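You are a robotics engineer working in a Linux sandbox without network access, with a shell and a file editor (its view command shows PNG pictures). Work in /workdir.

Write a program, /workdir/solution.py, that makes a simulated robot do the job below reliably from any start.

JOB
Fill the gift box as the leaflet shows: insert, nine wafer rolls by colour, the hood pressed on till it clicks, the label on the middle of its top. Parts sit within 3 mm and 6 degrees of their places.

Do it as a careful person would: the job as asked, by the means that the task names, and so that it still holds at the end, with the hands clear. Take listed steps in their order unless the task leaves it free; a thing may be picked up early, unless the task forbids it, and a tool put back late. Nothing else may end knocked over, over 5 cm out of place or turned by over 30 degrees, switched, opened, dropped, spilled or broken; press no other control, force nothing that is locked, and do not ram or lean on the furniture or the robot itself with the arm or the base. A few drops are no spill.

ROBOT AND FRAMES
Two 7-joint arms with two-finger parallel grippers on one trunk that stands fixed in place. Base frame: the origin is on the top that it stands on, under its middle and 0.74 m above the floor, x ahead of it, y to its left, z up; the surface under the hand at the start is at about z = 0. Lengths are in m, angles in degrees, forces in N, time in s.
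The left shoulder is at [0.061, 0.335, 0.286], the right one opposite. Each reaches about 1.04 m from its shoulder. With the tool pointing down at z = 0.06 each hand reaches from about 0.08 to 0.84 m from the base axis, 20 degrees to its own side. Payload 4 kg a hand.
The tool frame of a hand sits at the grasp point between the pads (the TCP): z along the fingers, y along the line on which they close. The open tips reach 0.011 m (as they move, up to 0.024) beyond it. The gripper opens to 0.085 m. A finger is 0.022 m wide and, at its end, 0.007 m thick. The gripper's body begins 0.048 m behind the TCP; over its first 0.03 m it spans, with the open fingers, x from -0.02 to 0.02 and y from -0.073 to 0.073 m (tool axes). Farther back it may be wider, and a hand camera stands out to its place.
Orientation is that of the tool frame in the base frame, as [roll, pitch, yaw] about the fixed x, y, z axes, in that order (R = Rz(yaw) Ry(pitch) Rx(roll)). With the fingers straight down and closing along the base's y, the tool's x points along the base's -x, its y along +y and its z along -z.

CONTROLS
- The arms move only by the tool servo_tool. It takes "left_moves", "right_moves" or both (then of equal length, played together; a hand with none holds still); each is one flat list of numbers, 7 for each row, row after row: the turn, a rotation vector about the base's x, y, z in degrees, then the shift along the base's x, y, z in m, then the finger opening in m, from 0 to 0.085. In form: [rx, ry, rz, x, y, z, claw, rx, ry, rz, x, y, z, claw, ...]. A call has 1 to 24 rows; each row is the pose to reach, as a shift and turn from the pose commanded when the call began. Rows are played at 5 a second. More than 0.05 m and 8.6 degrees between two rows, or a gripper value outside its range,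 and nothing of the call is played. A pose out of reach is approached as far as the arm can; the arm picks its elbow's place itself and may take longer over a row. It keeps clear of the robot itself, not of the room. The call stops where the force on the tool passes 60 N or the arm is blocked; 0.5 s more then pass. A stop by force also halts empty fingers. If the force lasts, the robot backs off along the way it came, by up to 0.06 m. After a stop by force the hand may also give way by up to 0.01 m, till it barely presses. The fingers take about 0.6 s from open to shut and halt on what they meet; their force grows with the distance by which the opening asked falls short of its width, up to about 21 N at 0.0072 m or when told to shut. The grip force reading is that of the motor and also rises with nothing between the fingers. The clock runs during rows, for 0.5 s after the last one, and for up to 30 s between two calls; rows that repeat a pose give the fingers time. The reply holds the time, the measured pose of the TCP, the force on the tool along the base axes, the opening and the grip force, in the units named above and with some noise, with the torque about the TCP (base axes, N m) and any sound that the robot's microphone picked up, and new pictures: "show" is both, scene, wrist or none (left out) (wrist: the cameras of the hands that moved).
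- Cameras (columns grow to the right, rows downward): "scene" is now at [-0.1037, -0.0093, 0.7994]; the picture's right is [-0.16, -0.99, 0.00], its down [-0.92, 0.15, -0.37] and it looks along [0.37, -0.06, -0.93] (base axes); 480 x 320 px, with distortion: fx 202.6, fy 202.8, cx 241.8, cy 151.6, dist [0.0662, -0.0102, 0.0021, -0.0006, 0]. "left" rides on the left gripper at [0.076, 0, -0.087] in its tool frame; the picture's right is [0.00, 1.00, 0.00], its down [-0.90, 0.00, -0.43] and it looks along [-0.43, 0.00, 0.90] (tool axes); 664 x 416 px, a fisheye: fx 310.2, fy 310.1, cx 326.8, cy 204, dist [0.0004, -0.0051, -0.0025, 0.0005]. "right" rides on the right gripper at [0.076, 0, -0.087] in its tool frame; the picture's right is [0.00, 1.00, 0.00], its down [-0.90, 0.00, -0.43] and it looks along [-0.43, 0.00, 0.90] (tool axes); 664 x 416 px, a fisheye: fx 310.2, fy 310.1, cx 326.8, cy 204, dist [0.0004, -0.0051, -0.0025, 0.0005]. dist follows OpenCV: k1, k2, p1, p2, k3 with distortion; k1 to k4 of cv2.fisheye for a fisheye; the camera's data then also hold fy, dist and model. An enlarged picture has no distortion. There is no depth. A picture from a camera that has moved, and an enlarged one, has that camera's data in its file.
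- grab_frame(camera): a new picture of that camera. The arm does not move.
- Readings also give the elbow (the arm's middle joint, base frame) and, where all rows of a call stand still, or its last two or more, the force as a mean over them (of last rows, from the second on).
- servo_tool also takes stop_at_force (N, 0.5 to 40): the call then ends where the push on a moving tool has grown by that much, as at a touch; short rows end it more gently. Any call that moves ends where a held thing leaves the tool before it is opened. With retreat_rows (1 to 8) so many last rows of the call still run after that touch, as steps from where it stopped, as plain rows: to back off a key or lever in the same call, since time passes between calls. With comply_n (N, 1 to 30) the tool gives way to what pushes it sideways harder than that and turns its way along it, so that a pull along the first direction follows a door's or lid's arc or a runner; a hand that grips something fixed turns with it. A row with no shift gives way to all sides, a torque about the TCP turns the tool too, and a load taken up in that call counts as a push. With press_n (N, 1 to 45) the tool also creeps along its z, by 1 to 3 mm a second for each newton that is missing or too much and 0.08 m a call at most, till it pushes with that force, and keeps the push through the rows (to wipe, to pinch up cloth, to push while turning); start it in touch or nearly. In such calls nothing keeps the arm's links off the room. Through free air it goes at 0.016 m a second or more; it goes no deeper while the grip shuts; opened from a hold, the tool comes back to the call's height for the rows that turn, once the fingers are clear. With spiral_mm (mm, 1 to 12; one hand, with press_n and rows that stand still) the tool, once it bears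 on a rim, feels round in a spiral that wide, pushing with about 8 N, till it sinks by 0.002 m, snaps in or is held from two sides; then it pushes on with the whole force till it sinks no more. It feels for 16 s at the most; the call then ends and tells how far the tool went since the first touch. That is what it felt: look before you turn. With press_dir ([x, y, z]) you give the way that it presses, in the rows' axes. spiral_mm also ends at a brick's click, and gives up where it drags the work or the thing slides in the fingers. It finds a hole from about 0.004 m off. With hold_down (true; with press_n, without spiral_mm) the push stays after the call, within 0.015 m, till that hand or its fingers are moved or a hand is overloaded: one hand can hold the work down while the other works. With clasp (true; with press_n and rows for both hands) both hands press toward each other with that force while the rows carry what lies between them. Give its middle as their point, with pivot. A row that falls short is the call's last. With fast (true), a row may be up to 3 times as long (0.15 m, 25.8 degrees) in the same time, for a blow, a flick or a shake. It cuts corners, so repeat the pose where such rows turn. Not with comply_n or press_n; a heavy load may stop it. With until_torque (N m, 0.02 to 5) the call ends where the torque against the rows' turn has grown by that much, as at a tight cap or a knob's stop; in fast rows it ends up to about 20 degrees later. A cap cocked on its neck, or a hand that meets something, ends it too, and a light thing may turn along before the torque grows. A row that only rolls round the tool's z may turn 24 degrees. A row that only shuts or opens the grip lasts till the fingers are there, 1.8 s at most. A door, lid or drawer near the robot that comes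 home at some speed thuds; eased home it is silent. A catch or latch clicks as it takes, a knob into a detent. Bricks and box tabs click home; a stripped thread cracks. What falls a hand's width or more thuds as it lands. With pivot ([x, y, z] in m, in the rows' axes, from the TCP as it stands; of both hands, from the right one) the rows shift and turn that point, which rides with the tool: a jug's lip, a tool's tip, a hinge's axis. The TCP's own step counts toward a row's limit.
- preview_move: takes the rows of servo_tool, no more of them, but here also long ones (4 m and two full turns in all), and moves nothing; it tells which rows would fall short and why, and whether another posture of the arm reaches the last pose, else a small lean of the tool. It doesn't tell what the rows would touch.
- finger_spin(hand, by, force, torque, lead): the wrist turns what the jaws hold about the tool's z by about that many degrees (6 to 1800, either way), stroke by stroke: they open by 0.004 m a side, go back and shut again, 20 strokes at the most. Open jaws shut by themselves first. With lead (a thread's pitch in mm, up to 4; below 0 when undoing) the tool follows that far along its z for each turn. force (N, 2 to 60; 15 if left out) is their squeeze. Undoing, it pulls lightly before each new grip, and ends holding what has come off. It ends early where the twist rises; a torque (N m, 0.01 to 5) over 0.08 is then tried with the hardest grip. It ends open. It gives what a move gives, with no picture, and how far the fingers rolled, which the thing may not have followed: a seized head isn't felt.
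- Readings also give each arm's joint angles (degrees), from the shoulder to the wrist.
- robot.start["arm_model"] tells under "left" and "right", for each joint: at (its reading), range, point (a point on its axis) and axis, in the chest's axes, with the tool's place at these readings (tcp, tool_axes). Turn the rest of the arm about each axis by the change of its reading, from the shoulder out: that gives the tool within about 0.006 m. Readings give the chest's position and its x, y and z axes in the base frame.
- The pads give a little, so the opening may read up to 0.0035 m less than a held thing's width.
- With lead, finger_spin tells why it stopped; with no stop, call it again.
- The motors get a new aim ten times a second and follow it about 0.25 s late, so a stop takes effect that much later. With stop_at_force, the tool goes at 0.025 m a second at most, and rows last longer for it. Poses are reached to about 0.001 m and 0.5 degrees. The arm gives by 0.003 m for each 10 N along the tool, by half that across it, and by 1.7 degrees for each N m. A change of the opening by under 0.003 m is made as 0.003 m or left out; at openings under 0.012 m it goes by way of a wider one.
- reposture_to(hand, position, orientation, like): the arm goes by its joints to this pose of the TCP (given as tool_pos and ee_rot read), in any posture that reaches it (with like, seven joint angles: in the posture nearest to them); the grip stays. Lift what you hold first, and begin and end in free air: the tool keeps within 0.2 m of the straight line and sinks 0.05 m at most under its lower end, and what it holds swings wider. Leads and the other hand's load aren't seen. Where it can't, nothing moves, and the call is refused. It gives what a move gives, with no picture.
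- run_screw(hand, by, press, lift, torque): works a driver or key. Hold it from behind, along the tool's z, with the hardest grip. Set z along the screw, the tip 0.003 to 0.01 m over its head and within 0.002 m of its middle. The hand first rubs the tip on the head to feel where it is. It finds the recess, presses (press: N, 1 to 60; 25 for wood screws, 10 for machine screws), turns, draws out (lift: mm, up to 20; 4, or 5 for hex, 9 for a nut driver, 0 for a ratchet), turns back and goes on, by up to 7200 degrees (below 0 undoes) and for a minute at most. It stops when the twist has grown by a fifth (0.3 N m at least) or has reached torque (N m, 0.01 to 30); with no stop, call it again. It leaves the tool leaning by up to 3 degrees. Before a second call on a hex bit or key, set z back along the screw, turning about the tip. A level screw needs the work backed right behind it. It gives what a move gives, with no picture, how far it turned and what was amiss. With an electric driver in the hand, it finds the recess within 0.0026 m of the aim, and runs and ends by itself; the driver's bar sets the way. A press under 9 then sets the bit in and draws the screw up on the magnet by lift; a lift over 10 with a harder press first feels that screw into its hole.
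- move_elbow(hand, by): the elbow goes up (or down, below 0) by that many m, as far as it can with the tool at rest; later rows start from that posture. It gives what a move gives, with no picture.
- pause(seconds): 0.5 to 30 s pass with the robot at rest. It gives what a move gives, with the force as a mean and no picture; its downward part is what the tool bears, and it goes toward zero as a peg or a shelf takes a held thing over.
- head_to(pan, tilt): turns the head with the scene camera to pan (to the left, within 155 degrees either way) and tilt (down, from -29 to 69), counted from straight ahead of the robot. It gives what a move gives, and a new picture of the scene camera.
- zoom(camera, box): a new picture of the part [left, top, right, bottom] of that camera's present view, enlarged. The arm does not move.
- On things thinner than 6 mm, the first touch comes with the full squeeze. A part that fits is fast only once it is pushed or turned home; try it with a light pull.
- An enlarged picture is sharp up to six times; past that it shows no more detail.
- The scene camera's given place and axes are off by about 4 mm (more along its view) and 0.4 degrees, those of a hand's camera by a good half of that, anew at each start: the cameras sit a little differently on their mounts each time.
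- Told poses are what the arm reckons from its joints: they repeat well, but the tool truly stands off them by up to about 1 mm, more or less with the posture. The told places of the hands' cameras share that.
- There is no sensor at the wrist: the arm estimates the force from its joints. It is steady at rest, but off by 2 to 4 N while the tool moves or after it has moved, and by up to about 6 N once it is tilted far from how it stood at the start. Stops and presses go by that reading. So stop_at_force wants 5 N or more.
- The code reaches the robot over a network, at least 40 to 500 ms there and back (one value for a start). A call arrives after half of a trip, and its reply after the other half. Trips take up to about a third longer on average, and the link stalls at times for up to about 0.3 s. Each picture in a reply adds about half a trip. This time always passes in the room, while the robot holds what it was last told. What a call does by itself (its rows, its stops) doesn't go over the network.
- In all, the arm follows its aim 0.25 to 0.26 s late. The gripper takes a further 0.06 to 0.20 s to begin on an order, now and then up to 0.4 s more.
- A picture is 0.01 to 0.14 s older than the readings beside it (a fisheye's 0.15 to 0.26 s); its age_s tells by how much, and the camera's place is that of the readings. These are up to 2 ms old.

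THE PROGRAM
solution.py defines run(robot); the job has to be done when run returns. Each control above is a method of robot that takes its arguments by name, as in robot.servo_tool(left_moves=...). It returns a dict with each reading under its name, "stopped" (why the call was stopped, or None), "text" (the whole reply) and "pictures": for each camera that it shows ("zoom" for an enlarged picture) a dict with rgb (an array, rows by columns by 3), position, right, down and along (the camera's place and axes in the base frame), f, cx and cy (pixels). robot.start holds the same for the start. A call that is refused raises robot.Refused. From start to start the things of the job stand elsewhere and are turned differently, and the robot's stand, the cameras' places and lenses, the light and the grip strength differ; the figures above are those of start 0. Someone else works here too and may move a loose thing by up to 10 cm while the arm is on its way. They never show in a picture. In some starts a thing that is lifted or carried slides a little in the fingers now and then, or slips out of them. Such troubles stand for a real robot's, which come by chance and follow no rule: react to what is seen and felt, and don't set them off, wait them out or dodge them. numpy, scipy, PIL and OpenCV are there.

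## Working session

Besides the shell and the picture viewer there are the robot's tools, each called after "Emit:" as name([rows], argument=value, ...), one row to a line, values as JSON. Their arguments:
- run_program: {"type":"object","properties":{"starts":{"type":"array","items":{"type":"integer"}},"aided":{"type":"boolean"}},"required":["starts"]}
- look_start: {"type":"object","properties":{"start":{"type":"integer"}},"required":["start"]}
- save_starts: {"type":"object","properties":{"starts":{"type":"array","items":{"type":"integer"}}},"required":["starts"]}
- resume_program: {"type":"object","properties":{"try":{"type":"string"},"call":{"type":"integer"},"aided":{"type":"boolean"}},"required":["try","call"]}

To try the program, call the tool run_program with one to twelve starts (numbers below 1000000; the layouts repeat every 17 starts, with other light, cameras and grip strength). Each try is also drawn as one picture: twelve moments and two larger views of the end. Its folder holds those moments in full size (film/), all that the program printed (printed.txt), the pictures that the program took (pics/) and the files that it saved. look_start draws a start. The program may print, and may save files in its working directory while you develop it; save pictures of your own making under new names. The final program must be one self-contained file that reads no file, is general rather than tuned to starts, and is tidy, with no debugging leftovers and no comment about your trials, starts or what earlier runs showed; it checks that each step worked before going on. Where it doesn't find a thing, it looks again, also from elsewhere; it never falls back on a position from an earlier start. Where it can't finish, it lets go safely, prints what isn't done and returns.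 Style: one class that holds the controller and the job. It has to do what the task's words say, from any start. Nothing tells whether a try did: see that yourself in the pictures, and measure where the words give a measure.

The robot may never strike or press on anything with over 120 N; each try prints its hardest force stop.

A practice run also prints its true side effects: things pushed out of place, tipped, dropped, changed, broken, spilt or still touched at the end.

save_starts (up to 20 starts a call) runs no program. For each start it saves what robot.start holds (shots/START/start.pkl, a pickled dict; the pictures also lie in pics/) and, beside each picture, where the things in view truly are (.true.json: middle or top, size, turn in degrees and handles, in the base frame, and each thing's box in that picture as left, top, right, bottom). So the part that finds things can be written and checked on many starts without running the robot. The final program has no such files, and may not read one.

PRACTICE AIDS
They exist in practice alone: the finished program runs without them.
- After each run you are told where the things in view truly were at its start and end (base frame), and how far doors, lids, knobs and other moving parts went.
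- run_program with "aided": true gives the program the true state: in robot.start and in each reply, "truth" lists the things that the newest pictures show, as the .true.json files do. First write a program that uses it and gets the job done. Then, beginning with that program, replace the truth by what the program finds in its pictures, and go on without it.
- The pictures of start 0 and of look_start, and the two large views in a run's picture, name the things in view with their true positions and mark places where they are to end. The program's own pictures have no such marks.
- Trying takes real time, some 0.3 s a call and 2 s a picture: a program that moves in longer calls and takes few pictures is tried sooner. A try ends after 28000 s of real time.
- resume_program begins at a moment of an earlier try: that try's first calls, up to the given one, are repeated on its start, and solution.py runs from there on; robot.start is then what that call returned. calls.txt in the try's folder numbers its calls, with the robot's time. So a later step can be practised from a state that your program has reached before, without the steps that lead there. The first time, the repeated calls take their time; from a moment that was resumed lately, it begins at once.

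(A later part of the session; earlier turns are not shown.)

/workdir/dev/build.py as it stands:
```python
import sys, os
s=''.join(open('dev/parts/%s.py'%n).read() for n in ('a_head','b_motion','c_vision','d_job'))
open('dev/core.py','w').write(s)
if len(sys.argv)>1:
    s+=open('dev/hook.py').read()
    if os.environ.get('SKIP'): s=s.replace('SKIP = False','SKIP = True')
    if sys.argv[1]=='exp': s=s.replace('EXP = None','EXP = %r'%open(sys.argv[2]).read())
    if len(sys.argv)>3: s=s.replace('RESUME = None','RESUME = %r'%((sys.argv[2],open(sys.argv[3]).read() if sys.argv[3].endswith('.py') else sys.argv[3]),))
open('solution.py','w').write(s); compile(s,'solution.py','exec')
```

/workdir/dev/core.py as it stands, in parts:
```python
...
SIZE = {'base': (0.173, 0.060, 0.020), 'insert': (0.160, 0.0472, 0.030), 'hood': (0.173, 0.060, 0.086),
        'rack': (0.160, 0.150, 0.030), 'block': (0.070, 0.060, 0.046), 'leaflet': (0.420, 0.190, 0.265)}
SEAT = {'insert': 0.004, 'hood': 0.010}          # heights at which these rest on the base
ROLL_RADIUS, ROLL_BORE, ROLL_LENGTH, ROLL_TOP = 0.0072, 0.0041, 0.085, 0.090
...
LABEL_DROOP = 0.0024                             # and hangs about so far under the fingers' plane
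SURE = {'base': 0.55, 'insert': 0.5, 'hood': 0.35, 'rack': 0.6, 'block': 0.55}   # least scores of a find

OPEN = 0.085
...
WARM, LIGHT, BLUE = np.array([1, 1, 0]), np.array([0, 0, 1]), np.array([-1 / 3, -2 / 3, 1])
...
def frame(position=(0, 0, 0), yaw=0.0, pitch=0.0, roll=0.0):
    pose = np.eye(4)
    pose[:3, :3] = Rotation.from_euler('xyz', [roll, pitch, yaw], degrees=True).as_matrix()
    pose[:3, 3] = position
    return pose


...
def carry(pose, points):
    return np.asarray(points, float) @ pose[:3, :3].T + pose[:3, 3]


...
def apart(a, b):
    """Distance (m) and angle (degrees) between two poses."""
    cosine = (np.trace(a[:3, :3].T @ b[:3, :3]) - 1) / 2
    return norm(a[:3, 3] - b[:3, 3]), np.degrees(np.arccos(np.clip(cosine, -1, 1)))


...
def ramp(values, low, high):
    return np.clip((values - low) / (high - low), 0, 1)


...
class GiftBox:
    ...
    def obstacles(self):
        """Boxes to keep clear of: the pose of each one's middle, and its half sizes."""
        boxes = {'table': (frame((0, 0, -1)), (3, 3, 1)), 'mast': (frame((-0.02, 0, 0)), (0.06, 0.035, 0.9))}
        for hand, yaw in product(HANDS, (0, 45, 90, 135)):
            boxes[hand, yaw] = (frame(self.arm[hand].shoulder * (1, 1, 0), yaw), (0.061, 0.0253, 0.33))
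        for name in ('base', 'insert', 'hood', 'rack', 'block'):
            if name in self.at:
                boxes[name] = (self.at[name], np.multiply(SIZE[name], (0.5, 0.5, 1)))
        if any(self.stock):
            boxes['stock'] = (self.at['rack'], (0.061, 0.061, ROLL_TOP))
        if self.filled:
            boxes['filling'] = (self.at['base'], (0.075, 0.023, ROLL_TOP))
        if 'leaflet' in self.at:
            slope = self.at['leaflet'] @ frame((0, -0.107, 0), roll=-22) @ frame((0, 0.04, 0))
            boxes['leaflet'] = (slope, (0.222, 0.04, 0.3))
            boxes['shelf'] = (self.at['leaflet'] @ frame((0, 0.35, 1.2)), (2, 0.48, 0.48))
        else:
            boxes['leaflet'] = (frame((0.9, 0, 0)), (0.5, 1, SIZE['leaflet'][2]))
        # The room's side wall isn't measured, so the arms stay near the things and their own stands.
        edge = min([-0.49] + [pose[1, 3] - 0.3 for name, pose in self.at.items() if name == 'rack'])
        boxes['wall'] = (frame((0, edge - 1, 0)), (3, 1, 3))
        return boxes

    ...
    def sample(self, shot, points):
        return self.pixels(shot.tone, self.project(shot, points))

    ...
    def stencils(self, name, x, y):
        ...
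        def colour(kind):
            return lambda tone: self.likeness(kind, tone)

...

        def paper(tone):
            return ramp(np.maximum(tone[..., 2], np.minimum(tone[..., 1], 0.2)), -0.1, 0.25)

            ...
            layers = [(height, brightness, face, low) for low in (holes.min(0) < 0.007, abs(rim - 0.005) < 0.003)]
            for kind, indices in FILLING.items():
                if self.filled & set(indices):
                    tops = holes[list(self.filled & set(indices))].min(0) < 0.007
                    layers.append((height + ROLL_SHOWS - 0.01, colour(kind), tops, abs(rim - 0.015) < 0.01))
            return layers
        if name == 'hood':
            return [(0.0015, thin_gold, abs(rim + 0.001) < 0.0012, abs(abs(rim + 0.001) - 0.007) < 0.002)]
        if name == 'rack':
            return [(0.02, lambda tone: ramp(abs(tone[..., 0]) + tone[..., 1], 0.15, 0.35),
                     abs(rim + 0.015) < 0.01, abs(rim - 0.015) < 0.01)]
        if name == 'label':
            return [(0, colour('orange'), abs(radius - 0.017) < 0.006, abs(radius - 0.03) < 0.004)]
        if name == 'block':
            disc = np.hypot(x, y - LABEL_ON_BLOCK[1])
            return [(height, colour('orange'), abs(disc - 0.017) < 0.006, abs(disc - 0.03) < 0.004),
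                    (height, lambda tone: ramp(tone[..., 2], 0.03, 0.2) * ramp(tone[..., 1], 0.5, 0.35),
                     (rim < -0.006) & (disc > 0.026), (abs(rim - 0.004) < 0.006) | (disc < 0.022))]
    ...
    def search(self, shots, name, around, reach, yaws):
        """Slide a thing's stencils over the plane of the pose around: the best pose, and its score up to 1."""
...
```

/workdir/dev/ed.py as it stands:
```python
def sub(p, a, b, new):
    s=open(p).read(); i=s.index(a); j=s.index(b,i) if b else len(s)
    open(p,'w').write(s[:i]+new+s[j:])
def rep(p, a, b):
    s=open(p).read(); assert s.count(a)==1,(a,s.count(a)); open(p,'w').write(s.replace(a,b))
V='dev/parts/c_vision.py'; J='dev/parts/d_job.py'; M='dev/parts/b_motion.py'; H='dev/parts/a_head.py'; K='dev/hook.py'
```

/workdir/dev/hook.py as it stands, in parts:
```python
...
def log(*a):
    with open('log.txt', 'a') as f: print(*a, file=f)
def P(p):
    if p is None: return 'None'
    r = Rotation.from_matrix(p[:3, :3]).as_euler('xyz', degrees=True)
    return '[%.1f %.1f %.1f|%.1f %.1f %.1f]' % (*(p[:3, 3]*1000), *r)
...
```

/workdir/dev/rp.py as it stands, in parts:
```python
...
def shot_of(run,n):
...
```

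```bash
cd /workdir && cat > /tmp/e6.py <<'EOF'
exec(open('dev/ed.py').read())
rep(H,"""'leaflet': (0.420, 0.190, 0.265)}
""","""'leaflet': (0.420, 0.190, 0.265),
        'fallen hood': (0.173, 0.086, 0.060)}    # on its side, the open end toward its y
""")
rep(H,"""SURE = {'base': 0.55, 'insert': 0.5, 'hood': 0.35, 'rack': 0.6, 'block': 0.55}   # least scores of a find
""","""
# How a fallen hood is stood up: the angle by which it has tipped, and how deep the finger tips then aim into it.
TIPPING = ((0, 0.002), (10, 0.002), (20, 0.002), (30, 0.0025), (40, 0.004), (50, 0.008), (60, 0.014), (70, 0.022))

# The least score at which a thing counts as found.
SURE = {'base': 0.55, 'insert': 0.5, 'hood': 0.35, 'fallen hood': 0.5, 'rack': 0.6, 'block': 0.55}
""")
rep(M,"for name in ('base', 'insert', 'hood', 'rack', 'block'):","for name in SURE:")
rep(V,"""        def paper(tone):""","""        def frost(tone):
            return ramp(tone @ WARM, 0.02, 0.07) * ramp(tone @ WARM, 0.45, 0.3)

        def paper(tone):""")
rep(V,"""        if name == 'rack':
            return [(0.02,""","""        if name == 'fallen hood':
            band = np.maximum(abs(x) - length / 2, abs(y - 0.0406) - 0.0024)
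            return [(up, colour('gold'), band < 0, abs(band - 0.005) < 0.003) for up in (height, 0)] \\
                + [(height, frost, rim < -0.01, (abs(x) < 0.07) & (abs(y - 0.095) < 0.025))]
        if name == 'rack':
            return [(0.02,""")
EOF
python /tmp/e6.py; python dev/build.py; cat > dev/f1.py <<'EOF'
import os, sys; ARG=sys.argv[1:]; sys.argv=sys.argv[:1]
exec(open('dev/rp.py').read())
for n in (272,276,282):
    g,s=shot_of('runs/062_start2003',n); true=frame((.262,.292,0),-165)
    t=g.sample(s,carry(true,[(x,y,.06) for x in np.linspace(-.07,.07,15) for y in np.linspace(-.03,.03,7)])); t2=g.sample(s,carry(true,[(x,y,.06) for x in np.linspace(-.07,.07,15) for y in np.linspace(.07,.12,7)]))
    p,sc=g.search([s],'fallen hood',frame((.27,.28,0)),.05,range(0,360,3)); q,sq=g.search([s],'hood',frame((.27,.28,0)),.08,range(0,180,2))
    print(n,np.nanpercentile(t@WARM,(10,50,90)),np.nanpercentile(t2@WARM,(10,50,90)),P(p),round(sc,2),'upright',round(sq,2))
for run in sorted(sum((glob.glob(a) for a in ARG),[])):
    L=open(run+'/log.txt').read(); n=int(re.search(r'z(\d+) search base',L)[1]); m=int(re.findall(r'z(\d+) search hood',L)[1])
    shots=[shot_of(run,n+k)[1] for k in range(3)]; g=shot_of(run,m)[0]; t=time.time()
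    p,sc=g.search(shots,'fallen hood',frame((.31,0,0)),(.23,.5),range(0,360,4)); print(run[9:],'%.2f'%sc,[k for k,v in g.at.items() if apart(v,p)[0]<.1],'%.0fs'%(time.time()-t),end='; ')
EOF
python dev/f1.py 'runs/052_*' 'runs/048_*'
```

```text
272 [0.048 0.066 0.083] [-0.014 -0.003  0.009] [277.5 293.5 0.0|0.0 0.0 -165.0] 0.81 upright 0.38
276 [-0.008  0.052  0.065] [-0.015 -0.007  0.006] [264.0 292.0 0.0|0.0 0.0 -165.0] 0.74 upright 0.29
282 [0.037 0.054 0.319] [-0.015 -0.008  0.001] [262.5 292.0 0.0|0.0 0.0 -165.0] 0.77 upright 0.4
start1008 0.45 [] 1s; start1015 0.43 [] 1s; start1026 0.39 [] 1s; start1031 0.45 [] 1s; start1032 0.39 [] 1s; start1044 0.38 [] 1s; start1063 0.35 [] 1s; start1075 0.38 [] 1s; start1082 0.42 [] 1s; start1094 0.40 [] 1s; start1097 0.38 [] 1s; start36 0.40 [] 1s; start54 0.41 [] 1s; start59 0.41 [] 1s; start61 0.40 [] 1s; start62 0.44 [] 1s; start63 0.39 [] 1s; start64 0.42 [] 1s; start65 0.41 [] 1s; start66 0.39 [] 1s; start67 0.33 [] 1s; start68 0.39 [] 1s; start69 0.38 [] 1s; start70 0.39 [] 1s; 
```

```bash
cd /workdir && wc -l dev/parts/*.py solution.py && cat dev/parts/a_head.py
```

```text
   165 dev/parts/a_head.py
   315 dev/parts/b_motion.py
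   351 dev/parts/c_vision.py
   857 dev/parts/d_job.py
  1688 solution.py
  3376 total
"""Fill the wafer gift box: insert, nine rolls, hood, label.

The head camera finds the things, and each hand's own camera measures them again from close by.
Poses are 4 x 4 matrices in the base frame; a thing's origin is the middle of its underside.
"""
from contextlib import suppress
from itertools import product
from types import SimpleNamespace

import cv2
import numpy as np
from numpy.linalg import inv, norm
from scipy.ndimage import gaussian_filter1d
from scipy.optimize import least_squares
from scipy.spatial.distance import cdist
from scipy.spatial.transform import Rotation

HANDS = ('left', 'right')
OTHER = {'left': 'right', 'right': 'left'}

# The parts: length, width and height.
SIZE = {'base': (0.173, 0.060, 0.020), 'insert': (0.160, 0.0472, 0.030), 'hood': (0.173, 0.060, 0.086),
        'rack': (0.160, 0.150, 0.030), 'block': (0.070, 0.060, 0.046), 'leaflet': (0.420, 0.190, 0.265),
        'fallen hood': (0.173, 0.086, 0.060)}    # on its side, the open end toward its y
SEAT = {'insert': 0.004, 'hood': 0.010}          # heights at which these rest on the base
ROLL_RADIUS, ROLL_BORE, ROLL_LENGTH, ROLL_TOP = 0.0072, 0.0041, 0.085, 0.090
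HOLE_RADIUS, LABEL_RADIUS = 0.0088, 0.024
HOLES = np.array([(0.016 * (i - 4), 0.0118 if i % 2 else -0.0118) for i in range(9)])
SLOTS = np.array(list(product((-0.052, 0, 0.052), (-0.05, 0, 0.05))))
LABEL_ON_BLOCK = (0, -0.025, 0.0463)

# The leaflet's steps 3 to 5: the holes, counted along the insert, that each colour goes into.
FILLING = {'pink': (0, 3, 5, 8), 'chocolate': (2, 6), 'green': (1, 4, 7)}

# How a part goes onto the base: its leading end's shift along the base and height over its seat, and its tilt.
DIP = {'insert': ((-0.003, 0.021, 3.5), (-0.003, 0.011, 3.5), (0.0025, 0.011, 3.5),
                  (0.0015, 0.011, 0), (0.0015, 0.0008, 0)),
       'hood': ((0.003, 0.016, 3.5), (0.003, 0.005, 3.5), (-0.003, 0.005, 3.5),
                (-0.0021, 0.005, 0), (-0.0021, 0.002, 0))}

ROLL_SHOWS = 0.0555                              # a seated roll stands so high above the insert
ROLL_GRIPS = (0.0144, 0.0142)                    # openings to try on a roll, which a harder grip dents
SQUEEZE = 0.003                                  # the opening asked lies so far under a part's width
LABEL_TILT = 20                                  # the fingers hold the label at this angle to the level
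LABEL_FOLD = 0.008                               # it bends so far from its middle
LABEL_DROOP = 0.0024                             # and hangs about so far under the fingers' plane

# How a fallen hood is stood up: the angle by which it has tipped, and how deep the finger tips then aim into it.
TIPPING = ((0, 0.002), (10, 0.002), (20, 0.002), (30, 0.0025), (40, 0.004), (50, 0.008), (60, 0.014), (70, 0.022))

# The least score at which a thing counts as found.
SURE = {'base': 0.55, 'insert': 0.5, 'hood': 0.35, 'fallen hood': 0.5, 'rack': 0.6, 'block': 0.55}

OPEN = 0.085
DOWN = np.diag([-1.0, 1.0, -1.0, 1.0])           # fingers down, closing along y, the camera toward -x
FINGERS = 72                                     # so many of a hand's balls stand for its fingers
CEILING = 0.10                                   # nothing on the table but the leaflet is higher
PARK = {'left': ((0.27, 0.51, 0.35), 220), 'right': ((0.32, -0.34, 0.35), 180)}

# Weights on a picture's three tones (red, yellow, light).
WARM, LIGHT, BLUE = np.array([1, 1, 0]), np.array([0, 0, 1]), np.array([-1 / 3, -2 / 3, 1])
HUE = {'pink': np.array([1, -0.3, 0]), 'chocolate': np.array([1.5, -0.4, 0]), 'green': np.array([-0.7, 0.7, 0])}


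def frame(position=(0, 0, 0), yaw=0.0, pitch=0.0, roll=0.0):
    pose = np.eye(4)
    pose[:3, :3] = Rotation.from_euler('xyz', [roll, pitch, yaw], degrees=True).as_matrix()
    pose[:3, 3] = position
    return pose


def twist(six):
    """The pose with this shift and rotation vector (radians)."""
    pose = np.eye(4)
    pose[:3, :3] = cv2.Rodrigues(np.array(six[3:], float))[0]
    pose[:3, 3] = six[:3]
    return pose


def carry(pose, points):
    return np.asarray(points, float) @ pose[:3, :3].T + pose[:3, 3]


def shifted(pose, by):
    return twist([*by, 0, 0, 0]) @ pose


def raised(pose, by):
    return shifted(pose, (0, 0, by))


def yaw_of(pose):
    return np.degrees(np.arctan2(pose[1, 0], pose[0, 0]))


def apart(a, b):
    """Distance (m) and angle (degrees) between two poses."""
    cosine = (np.trace(a[:3, :3].T @ b[:3, :3]) - 1) / 2
    return norm(a[:3, 3] - b[:3, 3]), np.degrees(np.arccos(np.clip(cosine, -1, 1)))


def blend(a, b, share):
    """The pose part of the way from a to b."""
    turn = cv2.Rodrigues(b[:3, :3] @ a[:3, :3].T)[0].ravel()
    pose = twist([0, 0, 0, *(share * turn)]) @ a
    pose[:3, 3] = a[:3, 3] + share * (b[:3, 3] - a[:3, 3])
    return pose


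def chain(start, end, radius, count):
    """A row of balls (x, y, z, radius)."""
    share = np.arange(count)[:, None] / (count - 1)
    return np.array([*start, radius]) * (1 - share) + np.array([*end, radius]) * share


def moved(pose, balls):
    return np.c_[carry(pose, balls[:, :3]), balls[:, 3]]


def clearance(balls, pose, half):
    """The least distance between these balls and a box with this middle and these half sizes."""
    beyond = abs((balls[:, :3] - pose[:3, 3]) @ pose[:3, :3]) - half
    return (norm(np.maximum(beyond, 0), axis=1) + np.minimum(beyond.max(1), 0) - balls[:, 3]).min()


def between(balls, others):
    """The least distance between two sets of balls."""
    return (cdist(balls[:, :3], others[:, :3]) - balls[:, 3:] - others[:, 3]).min()


def cheapest(choices):
    """The choice, of (cost, ...) tuples, that costs least."""
    return min(choices, key=lambda choice: choice[0])


def ramp(values, low, high):
    return np.clip((values - low) / (high - low), 0, 1)


def arc(centre, radius, start=0.0, end=345.0, count=24):
    """Points and tangents of a level arc."""
    angle = np.radians(np.linspace(start, end, count))
    x, y = np.cos(angle), np.sin(angle)
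    return np.c_[x, y, 0 * x] * radius + centre, np.c_[-y, x, 0 * x] * np.sign(end - start)


def line(start, end, count):
    """Points and tangents of a straight edge."""
    way = np.subtract(end, start, dtype=float)
    return np.linspace(start, end, count), np.tile(way / norm(way), (count, 1))


def sides(length, width, profile, eye, sense=1):
    """The four outermost (sense -1: innermost) edges, seen from eye, of sides through (inset, height)."""
    profile, edges = np.array(profile), []
    for out, half, run in (((1, 0), length, width), ((0, 1), width, length),
                           ((-1, 0), length, width), ((0, -1), width, length)):
        reach = half / 2 - profile[:, 0]
        best = np.argmax(sense * (reach - eye[:2] @ out) / (eye[2] - profile[:, 1]))
        middle = np.array([*np.multiply(out, reach[best]), profile[best, 1]])
        way = np.array([-out[1], out[0], 0]) * sense * (run / 2 - 0.005)
        edges.append(line(middle - way, middle + way, int(8 + 130 * run)))
    return edges
```

```bash
cd /workdir && cat dev/e12.py && cat dev/build.py && cat dev/hook.py
```

```text
g.aim={h:g.tool(h)[:3,3] for h in HANDS}; g.claw={h:min(g.reading[h+'_finger_gap'],OPEN) for h in HANDS}
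def T(tag): return [t for t in truth(g,tag,'hood') if 'hood' in t['name']]
t=T('')[0]
rim=frame((*t['centre'][:2],0),t['yaw'])@frame((0,.043,0)); log(P(rim))
g.at['hood']=rim@frame((0,-.043,0))
claw=.05
def at(theta,yaw,press=.0035,s=.016):
    q=carry(rim@frame(roll=-theta),(0,-s,.06-press))
    return g.pinch(frame(q,yaw_of(rim))@frame((0,.011,0)),yaw,0,claw)
ch=[(max(g.effort(h,at(th,yaw),claw,('hood',),g.parked(OTHER[h])) for th in (0,70)),h,yaw) for h in HANDS for yaw in (90,-90)]; log(ch)
_,h,yaw=cheapest(ch)
g.go(h,raised(at(0,yaw),.02),claw)
g.move(h,at(0,yaw),step=.002)
for th in ((10,20),(30,),(40,),(50,),(57,),(64,),(72,)):
    g.move(h,*[at(x,yaw) for x in th],step=.005); T(th)
g.move(h,shifted(at(72,yaw),.03*rim[:3,1]),step=.01); g.rise(h); T('end')
import sys, os
s=''.join(open('dev/parts/%s.py'%n).read() for n in ('a_head','b_motion','c_vision','d_job'))
open('dev/core.py','w').write(s)
if len(sys.argv)>1:
    s+=open('dev/hook.py').read()
    if os.environ.get('SKIP'): s=s.replace('SKIP = False','SKIP = True')
    if sys.argv[1]=='exp': s=s.replace('EXP = None','EXP = %r'%open(sys.argv[2]).read())
    if len(sys.argv)>3: s=s.replace('RESUME = None','RESUME = %r'%((sys.argv[2],open(sys.argv[3]).read() if sys.argv[3].endswith('.py') else sys.argv[3]),))
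open('solution.py','w').write(s); compile(s,'solution.py','exec')


# ================================================================== DEV HOOKS
import pickle, traceback, os
np.set_printoptions(precision=4, suppress=True, linewidth=200)
def log(*a):
    with open('log.txt', 'a') as f: print(*a, file=f)
def P(p):
    if p is None: return 'None'
    r = Rotation.from_matrix(p[:3, :3]).as_euler('xyz', degrees=True)
    return '[%.1f %.1f %.1f|%.1f %.1f %.1f]' % (*(p[:3, 3]*1000), *r)
class Spy:
    def __init__(s, r, n=0): s.__dict__.update(r=r, n=n, pic=0, truth=None)
    def __getattr__(s, k):
        a = getattr(s.r, k)
        if k in ('start', 'Refused'): return a
        def f(**kw):
            s.n += 1
            try: rep = a(**kw)
            except s.r.Refused as e:
                log('  #%d REFUSED' % s.n, k, str(e)[:200]); raise
            if rep.get('truth'): s.truth = rep['truth']
            if 'heard' in rep['text']: log('  HEARD', k, [x for x in rep if 'hear' in x], [l for l in rep['text'].splitlines() if 'heard' in l][:2])
            if k == 'zoom': s.pic = s.n; s.last_pic = rep['pictures']['zoom']
            elif k in ('servo_tool', 'reposture_to', 'pause', 'move_elbow'):
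                h = kw.get('hand') or ('left' if 'left_moves' in kw else 'right')
                extra = [l[:230] for l in rep['text'].split('\n') if l.strip() and not any(w in l for w in ('time:', '_tool_pos', '_ee_rot', '_force:', '_torque', '_gap', 'angles', '_elbow', 'chest', 'head pan', 'allow a turn', '_mean', 'truth'))]
                log('  #%d %.0fs %s %s' % (s.n, rep['time'], k[:3], h[0]), [round(v*1000, 1) for v in rep[h+'_tool_pos']], rep[h+'_ee_rot'], 'F', rep[h+'_contact_force'], 'g %.1f %.1f' % (rep[h+'_finger_gap']*1000, rep[h+'_finger_force']),
                    [int(v) for v in rep[h+'_joint angles']] if k[0] in 'rm' else {a: b for a, b in kw.items() if 'moves' not in a} or '', ('STOP '+str(rep['stopped'])) if rep['stopped'] else '', extra or '')
            return rep
        return f
def overlay(g, shot, name, pose, path):
    sc = 1.5; im = cv2.resize(shot.rgb[..., ::-1], None, fx=sc, fy=sc, interpolation=cv2.INTER_CUBIC); eye = g.eye(shot)
    cs, _ = cv2.findContours(cv2.resize(shot.hidden, None, fx=sc, fy=sc).astype(np.uint8), cv2.RETR_LIST, cv2.CHAIN_APPROX_NONE); cv2.drawContours(im, cs, -1, (255, 128, 0), 1)
    for pts, tan, look in g.outline(name, carry(np.linalg.inv(pose), eye[:3, 3])):
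        f, n, s, seen, clear = g.edge_points(shot, eye, carry(pose, pts), tan@pose[:3, :3].T, look, .0007)
        for uv, col in ((g.project(shot, carry(pose, pts)), (255, 0, 255)), (f[clear], (255, 255, 0))):
            for u, v in uv:
                if abs(u)+abs(v) < 5000: cv2.circle(im, (int((u+.5)*sc*16-8), int((v+.5)*sc*16-8)), 20, col, -1, cv2.LINE_AA, 4)
    cv2.imwrite(path, im, [cv2.IMWRITE_JPEG_QUALITY, 88])
def state(g): return {k: v for k, v in g.__dict__.items() if k not in ('robot', 'reading')}
class Dev(GiftBox):
    def develop(s, camera, picture, points):
        shot = super().develop(camera, picture, points); shot.rgb = picture['rgb']; shot.n = s.robot.pic
        cv2.imwrite('z%03d.png' % shot.n, picture['rgb'][..., ::-1])
        pickle.dump(dict(camera=camera, pic={k: v for k, v in picture.items() if k != 'rgb'}, trim=s.trim, tone=s.table_tone, at=s.at, filled=s.filled, mount=s.mount, done=s.done, stock=s.stock, claw=s.claw, load=s.load, held=s.held,
                         reading={k: v for k, v in s.reading.items() if k not in ('pictures', 'text', 'truth', 'arm_model')}, truth=s.robot.truth), open('z%03d.pkl' % shot.n, 'wb'))
        return shot
    def search(s, shots, name, *a, **k):
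        p, sc = super().search(shots, name, *a, **k); log('  z%d search %s %.2f' % (shots[0].n, name, sc), P(p)); return p, sc
    def fit(s, shots, name, pose, *a, **k):
        p, sh = super().fit(shots, name, pose, *a, **k); d = np.linalg.inv(pose)@p
        log('  z%d fit %s %.2f' % (shots[0].n, name, sh), P(p), 'd', P(d), ('trim '+P(s.trim[shots[0].camera])) if len(shots) > 1 else '')
        overlay(s, shots[0], name, p, 'f%03d_%s.jpg' % (shots[0].n, name.replace(' ', ''))); return p, sh
    def move(s, hand, *poses, **k):
        r = super().move(hand, *poses, **k)
        if poses: log('       err', P(np.linalg.inv(frame(poses[-1][:3, 3]))@s.tool(hand)@np.linalg.inv(poses[-1])@frame(poses[-1][:3, 3])))
        return r
def _stays(s, hand):
    r = GiftBox.roll_slide(s, hand); log('  z%d stays %.1f' % (s.robot.pic, r*1000)); return r
Dev.roll_slide = _stays
def traced(name):
    def f(s, *a, **k):
        log('> %s #%d' % (name, s.robot.n), [x for x in a if isinstance(x, (str, int, float))])
        if name.startswith(('place_', 'press_')) or name in ('survey',): pickle.dump(state(s), open('s%03d_%s.pkl' % (s.robot.n, name), 'wb'))
        try: r = getattr(GiftBox, name)(s, *a, **k)
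        except RuntimeError as e:
            log('! %s: %s' % (name, str(e)[:200]))
            if name.startswith(('place_', 'press_')) and name != 'place_rolls' and 'truth' in s.robot.start: truth(s, 'trouble', 'box', 'insert', 'hood', 'label', 'rack', 'wafer')
            raise
        if name.startswith('plan_'): log('<', name, [P(x) if getattr(x, 'shape', 0) == (4, 4) else x for x in r or ()])
        return r
    return f
for _n in dir(GiftBox):
    if _n.startswith(('place_', 'plan_', 'fetch_', 'aim_', 'press_', 'sink_', 'recover', 'put_')) and _n != 'plan_laying' or _n in ('survey', 'calibrate', 'let_go'): setattr(Dev, _n, traced(_n))
SKIP = False
def _rolls(s, colour, f=Dev.place_rolls):
    if not SKIP: f(s, colour)
Dev.place_rolls = _rolls
def _mv(g, hand, *a, _m=Dev.move, **k):
    r = _m(g, hand, *a, **k)
    if 'truth' in g.robot.start and 'pressing the hood' in g.done and 'label' not in g.done and g.peeled and (g.claw[hand] < .008) and k.get('step', 1) < .011: truth(g, '', 'gift label', 'hood')
    return r
Dev.move = _mv
RESUME = None
EXP = None
NAMES={'gift box base':'base','holed insert':'insert','clear hood':'hood','roll rack':'rack','label block':'block','leaflet':'leaflet'}
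def from_truth(g, T):
    for t in T:
        if t['name'] in NAMES: g.at[NAMES[t['name']]] = frame([*t['centre'][:2], 0], t['yaw'])
def truth(g, tag, *names, cam='scene'):
    T = g.robot.grab_frame(camera=cam)['truth']
    log('  T', tag, ' | '.join('%s %s yaw %s tilt %s z %s' % (t['name'][-5:], [round(v*1000) for v in t['centre']], t['yaw'], t['tilt'], [round(v*1000) for v in t['foot_top_z']]) for t in T if any(n in t['name'] for n in names)))
    return T
def verdict(g):
    T = g.robot.grab_frame(camera='scene')['truth']; pickle.dump(T, open('end.pkl', 'wb')); d = {t['name']: t for t in T}
    if 'gift box base' not in d: return log('V no base')
    b = d['gift box base']; B = frame([*b['centre'][:2], 0], b['yaw']); out = []
    for n in ('holed insert', 'clear hood', 'gift label'):
        if n in d: out.append('%s %s y%d t%d' % (n[-5:], np.round(carry(inv(B), d[n]['centre'])*1000, 1), (d[n]['yaw']-b['yaw']+90) % 180-90, d[n]['tilt']))
    out.append('rolls ' + ' '.join('%s%d/%d/%d/t%d' % (t['name'][0], *np.round(carry(inv(B), t['centre'])*1000), t['tilt']) for t in sorted(T, key=lambda t: carry(inv(B), t['centre'])[0]) if 'wafer' in t['name']))
    log('V', ' | '.join(out), 'time', g.reading['time'])
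def run(robot):
    try:
        if RESUME:
            g = Dev.__new__(Dev); g.__dict__.update(pickle.load(open(RESUME[0], 'rb'))); g.robot = Spy(robot, int(os.path.basename(RESUME[0])[1:4])); g.reading = dict(robot.start)
            g.__dict__.setdefault("shunned", [])
            globals().update(g=g); exec(RESUME[1], globals())
        elif EXP:
            g = Dev(Spy(robot)); globals().update(g=g, K=int(os.getcwd().split('start')[-1].split('_')[0].split('/')[0]) if 'start' in os.getcwd() else os.getcwd()); exec(EXP, globals())
        else:
            g = Dev(Spy(robot)); g.run()
            if 'truth' in robot.start: verdict(g)
    except Exception:
        log(traceback.format_exc()); print(traceback.format_exc()[-400:])
```

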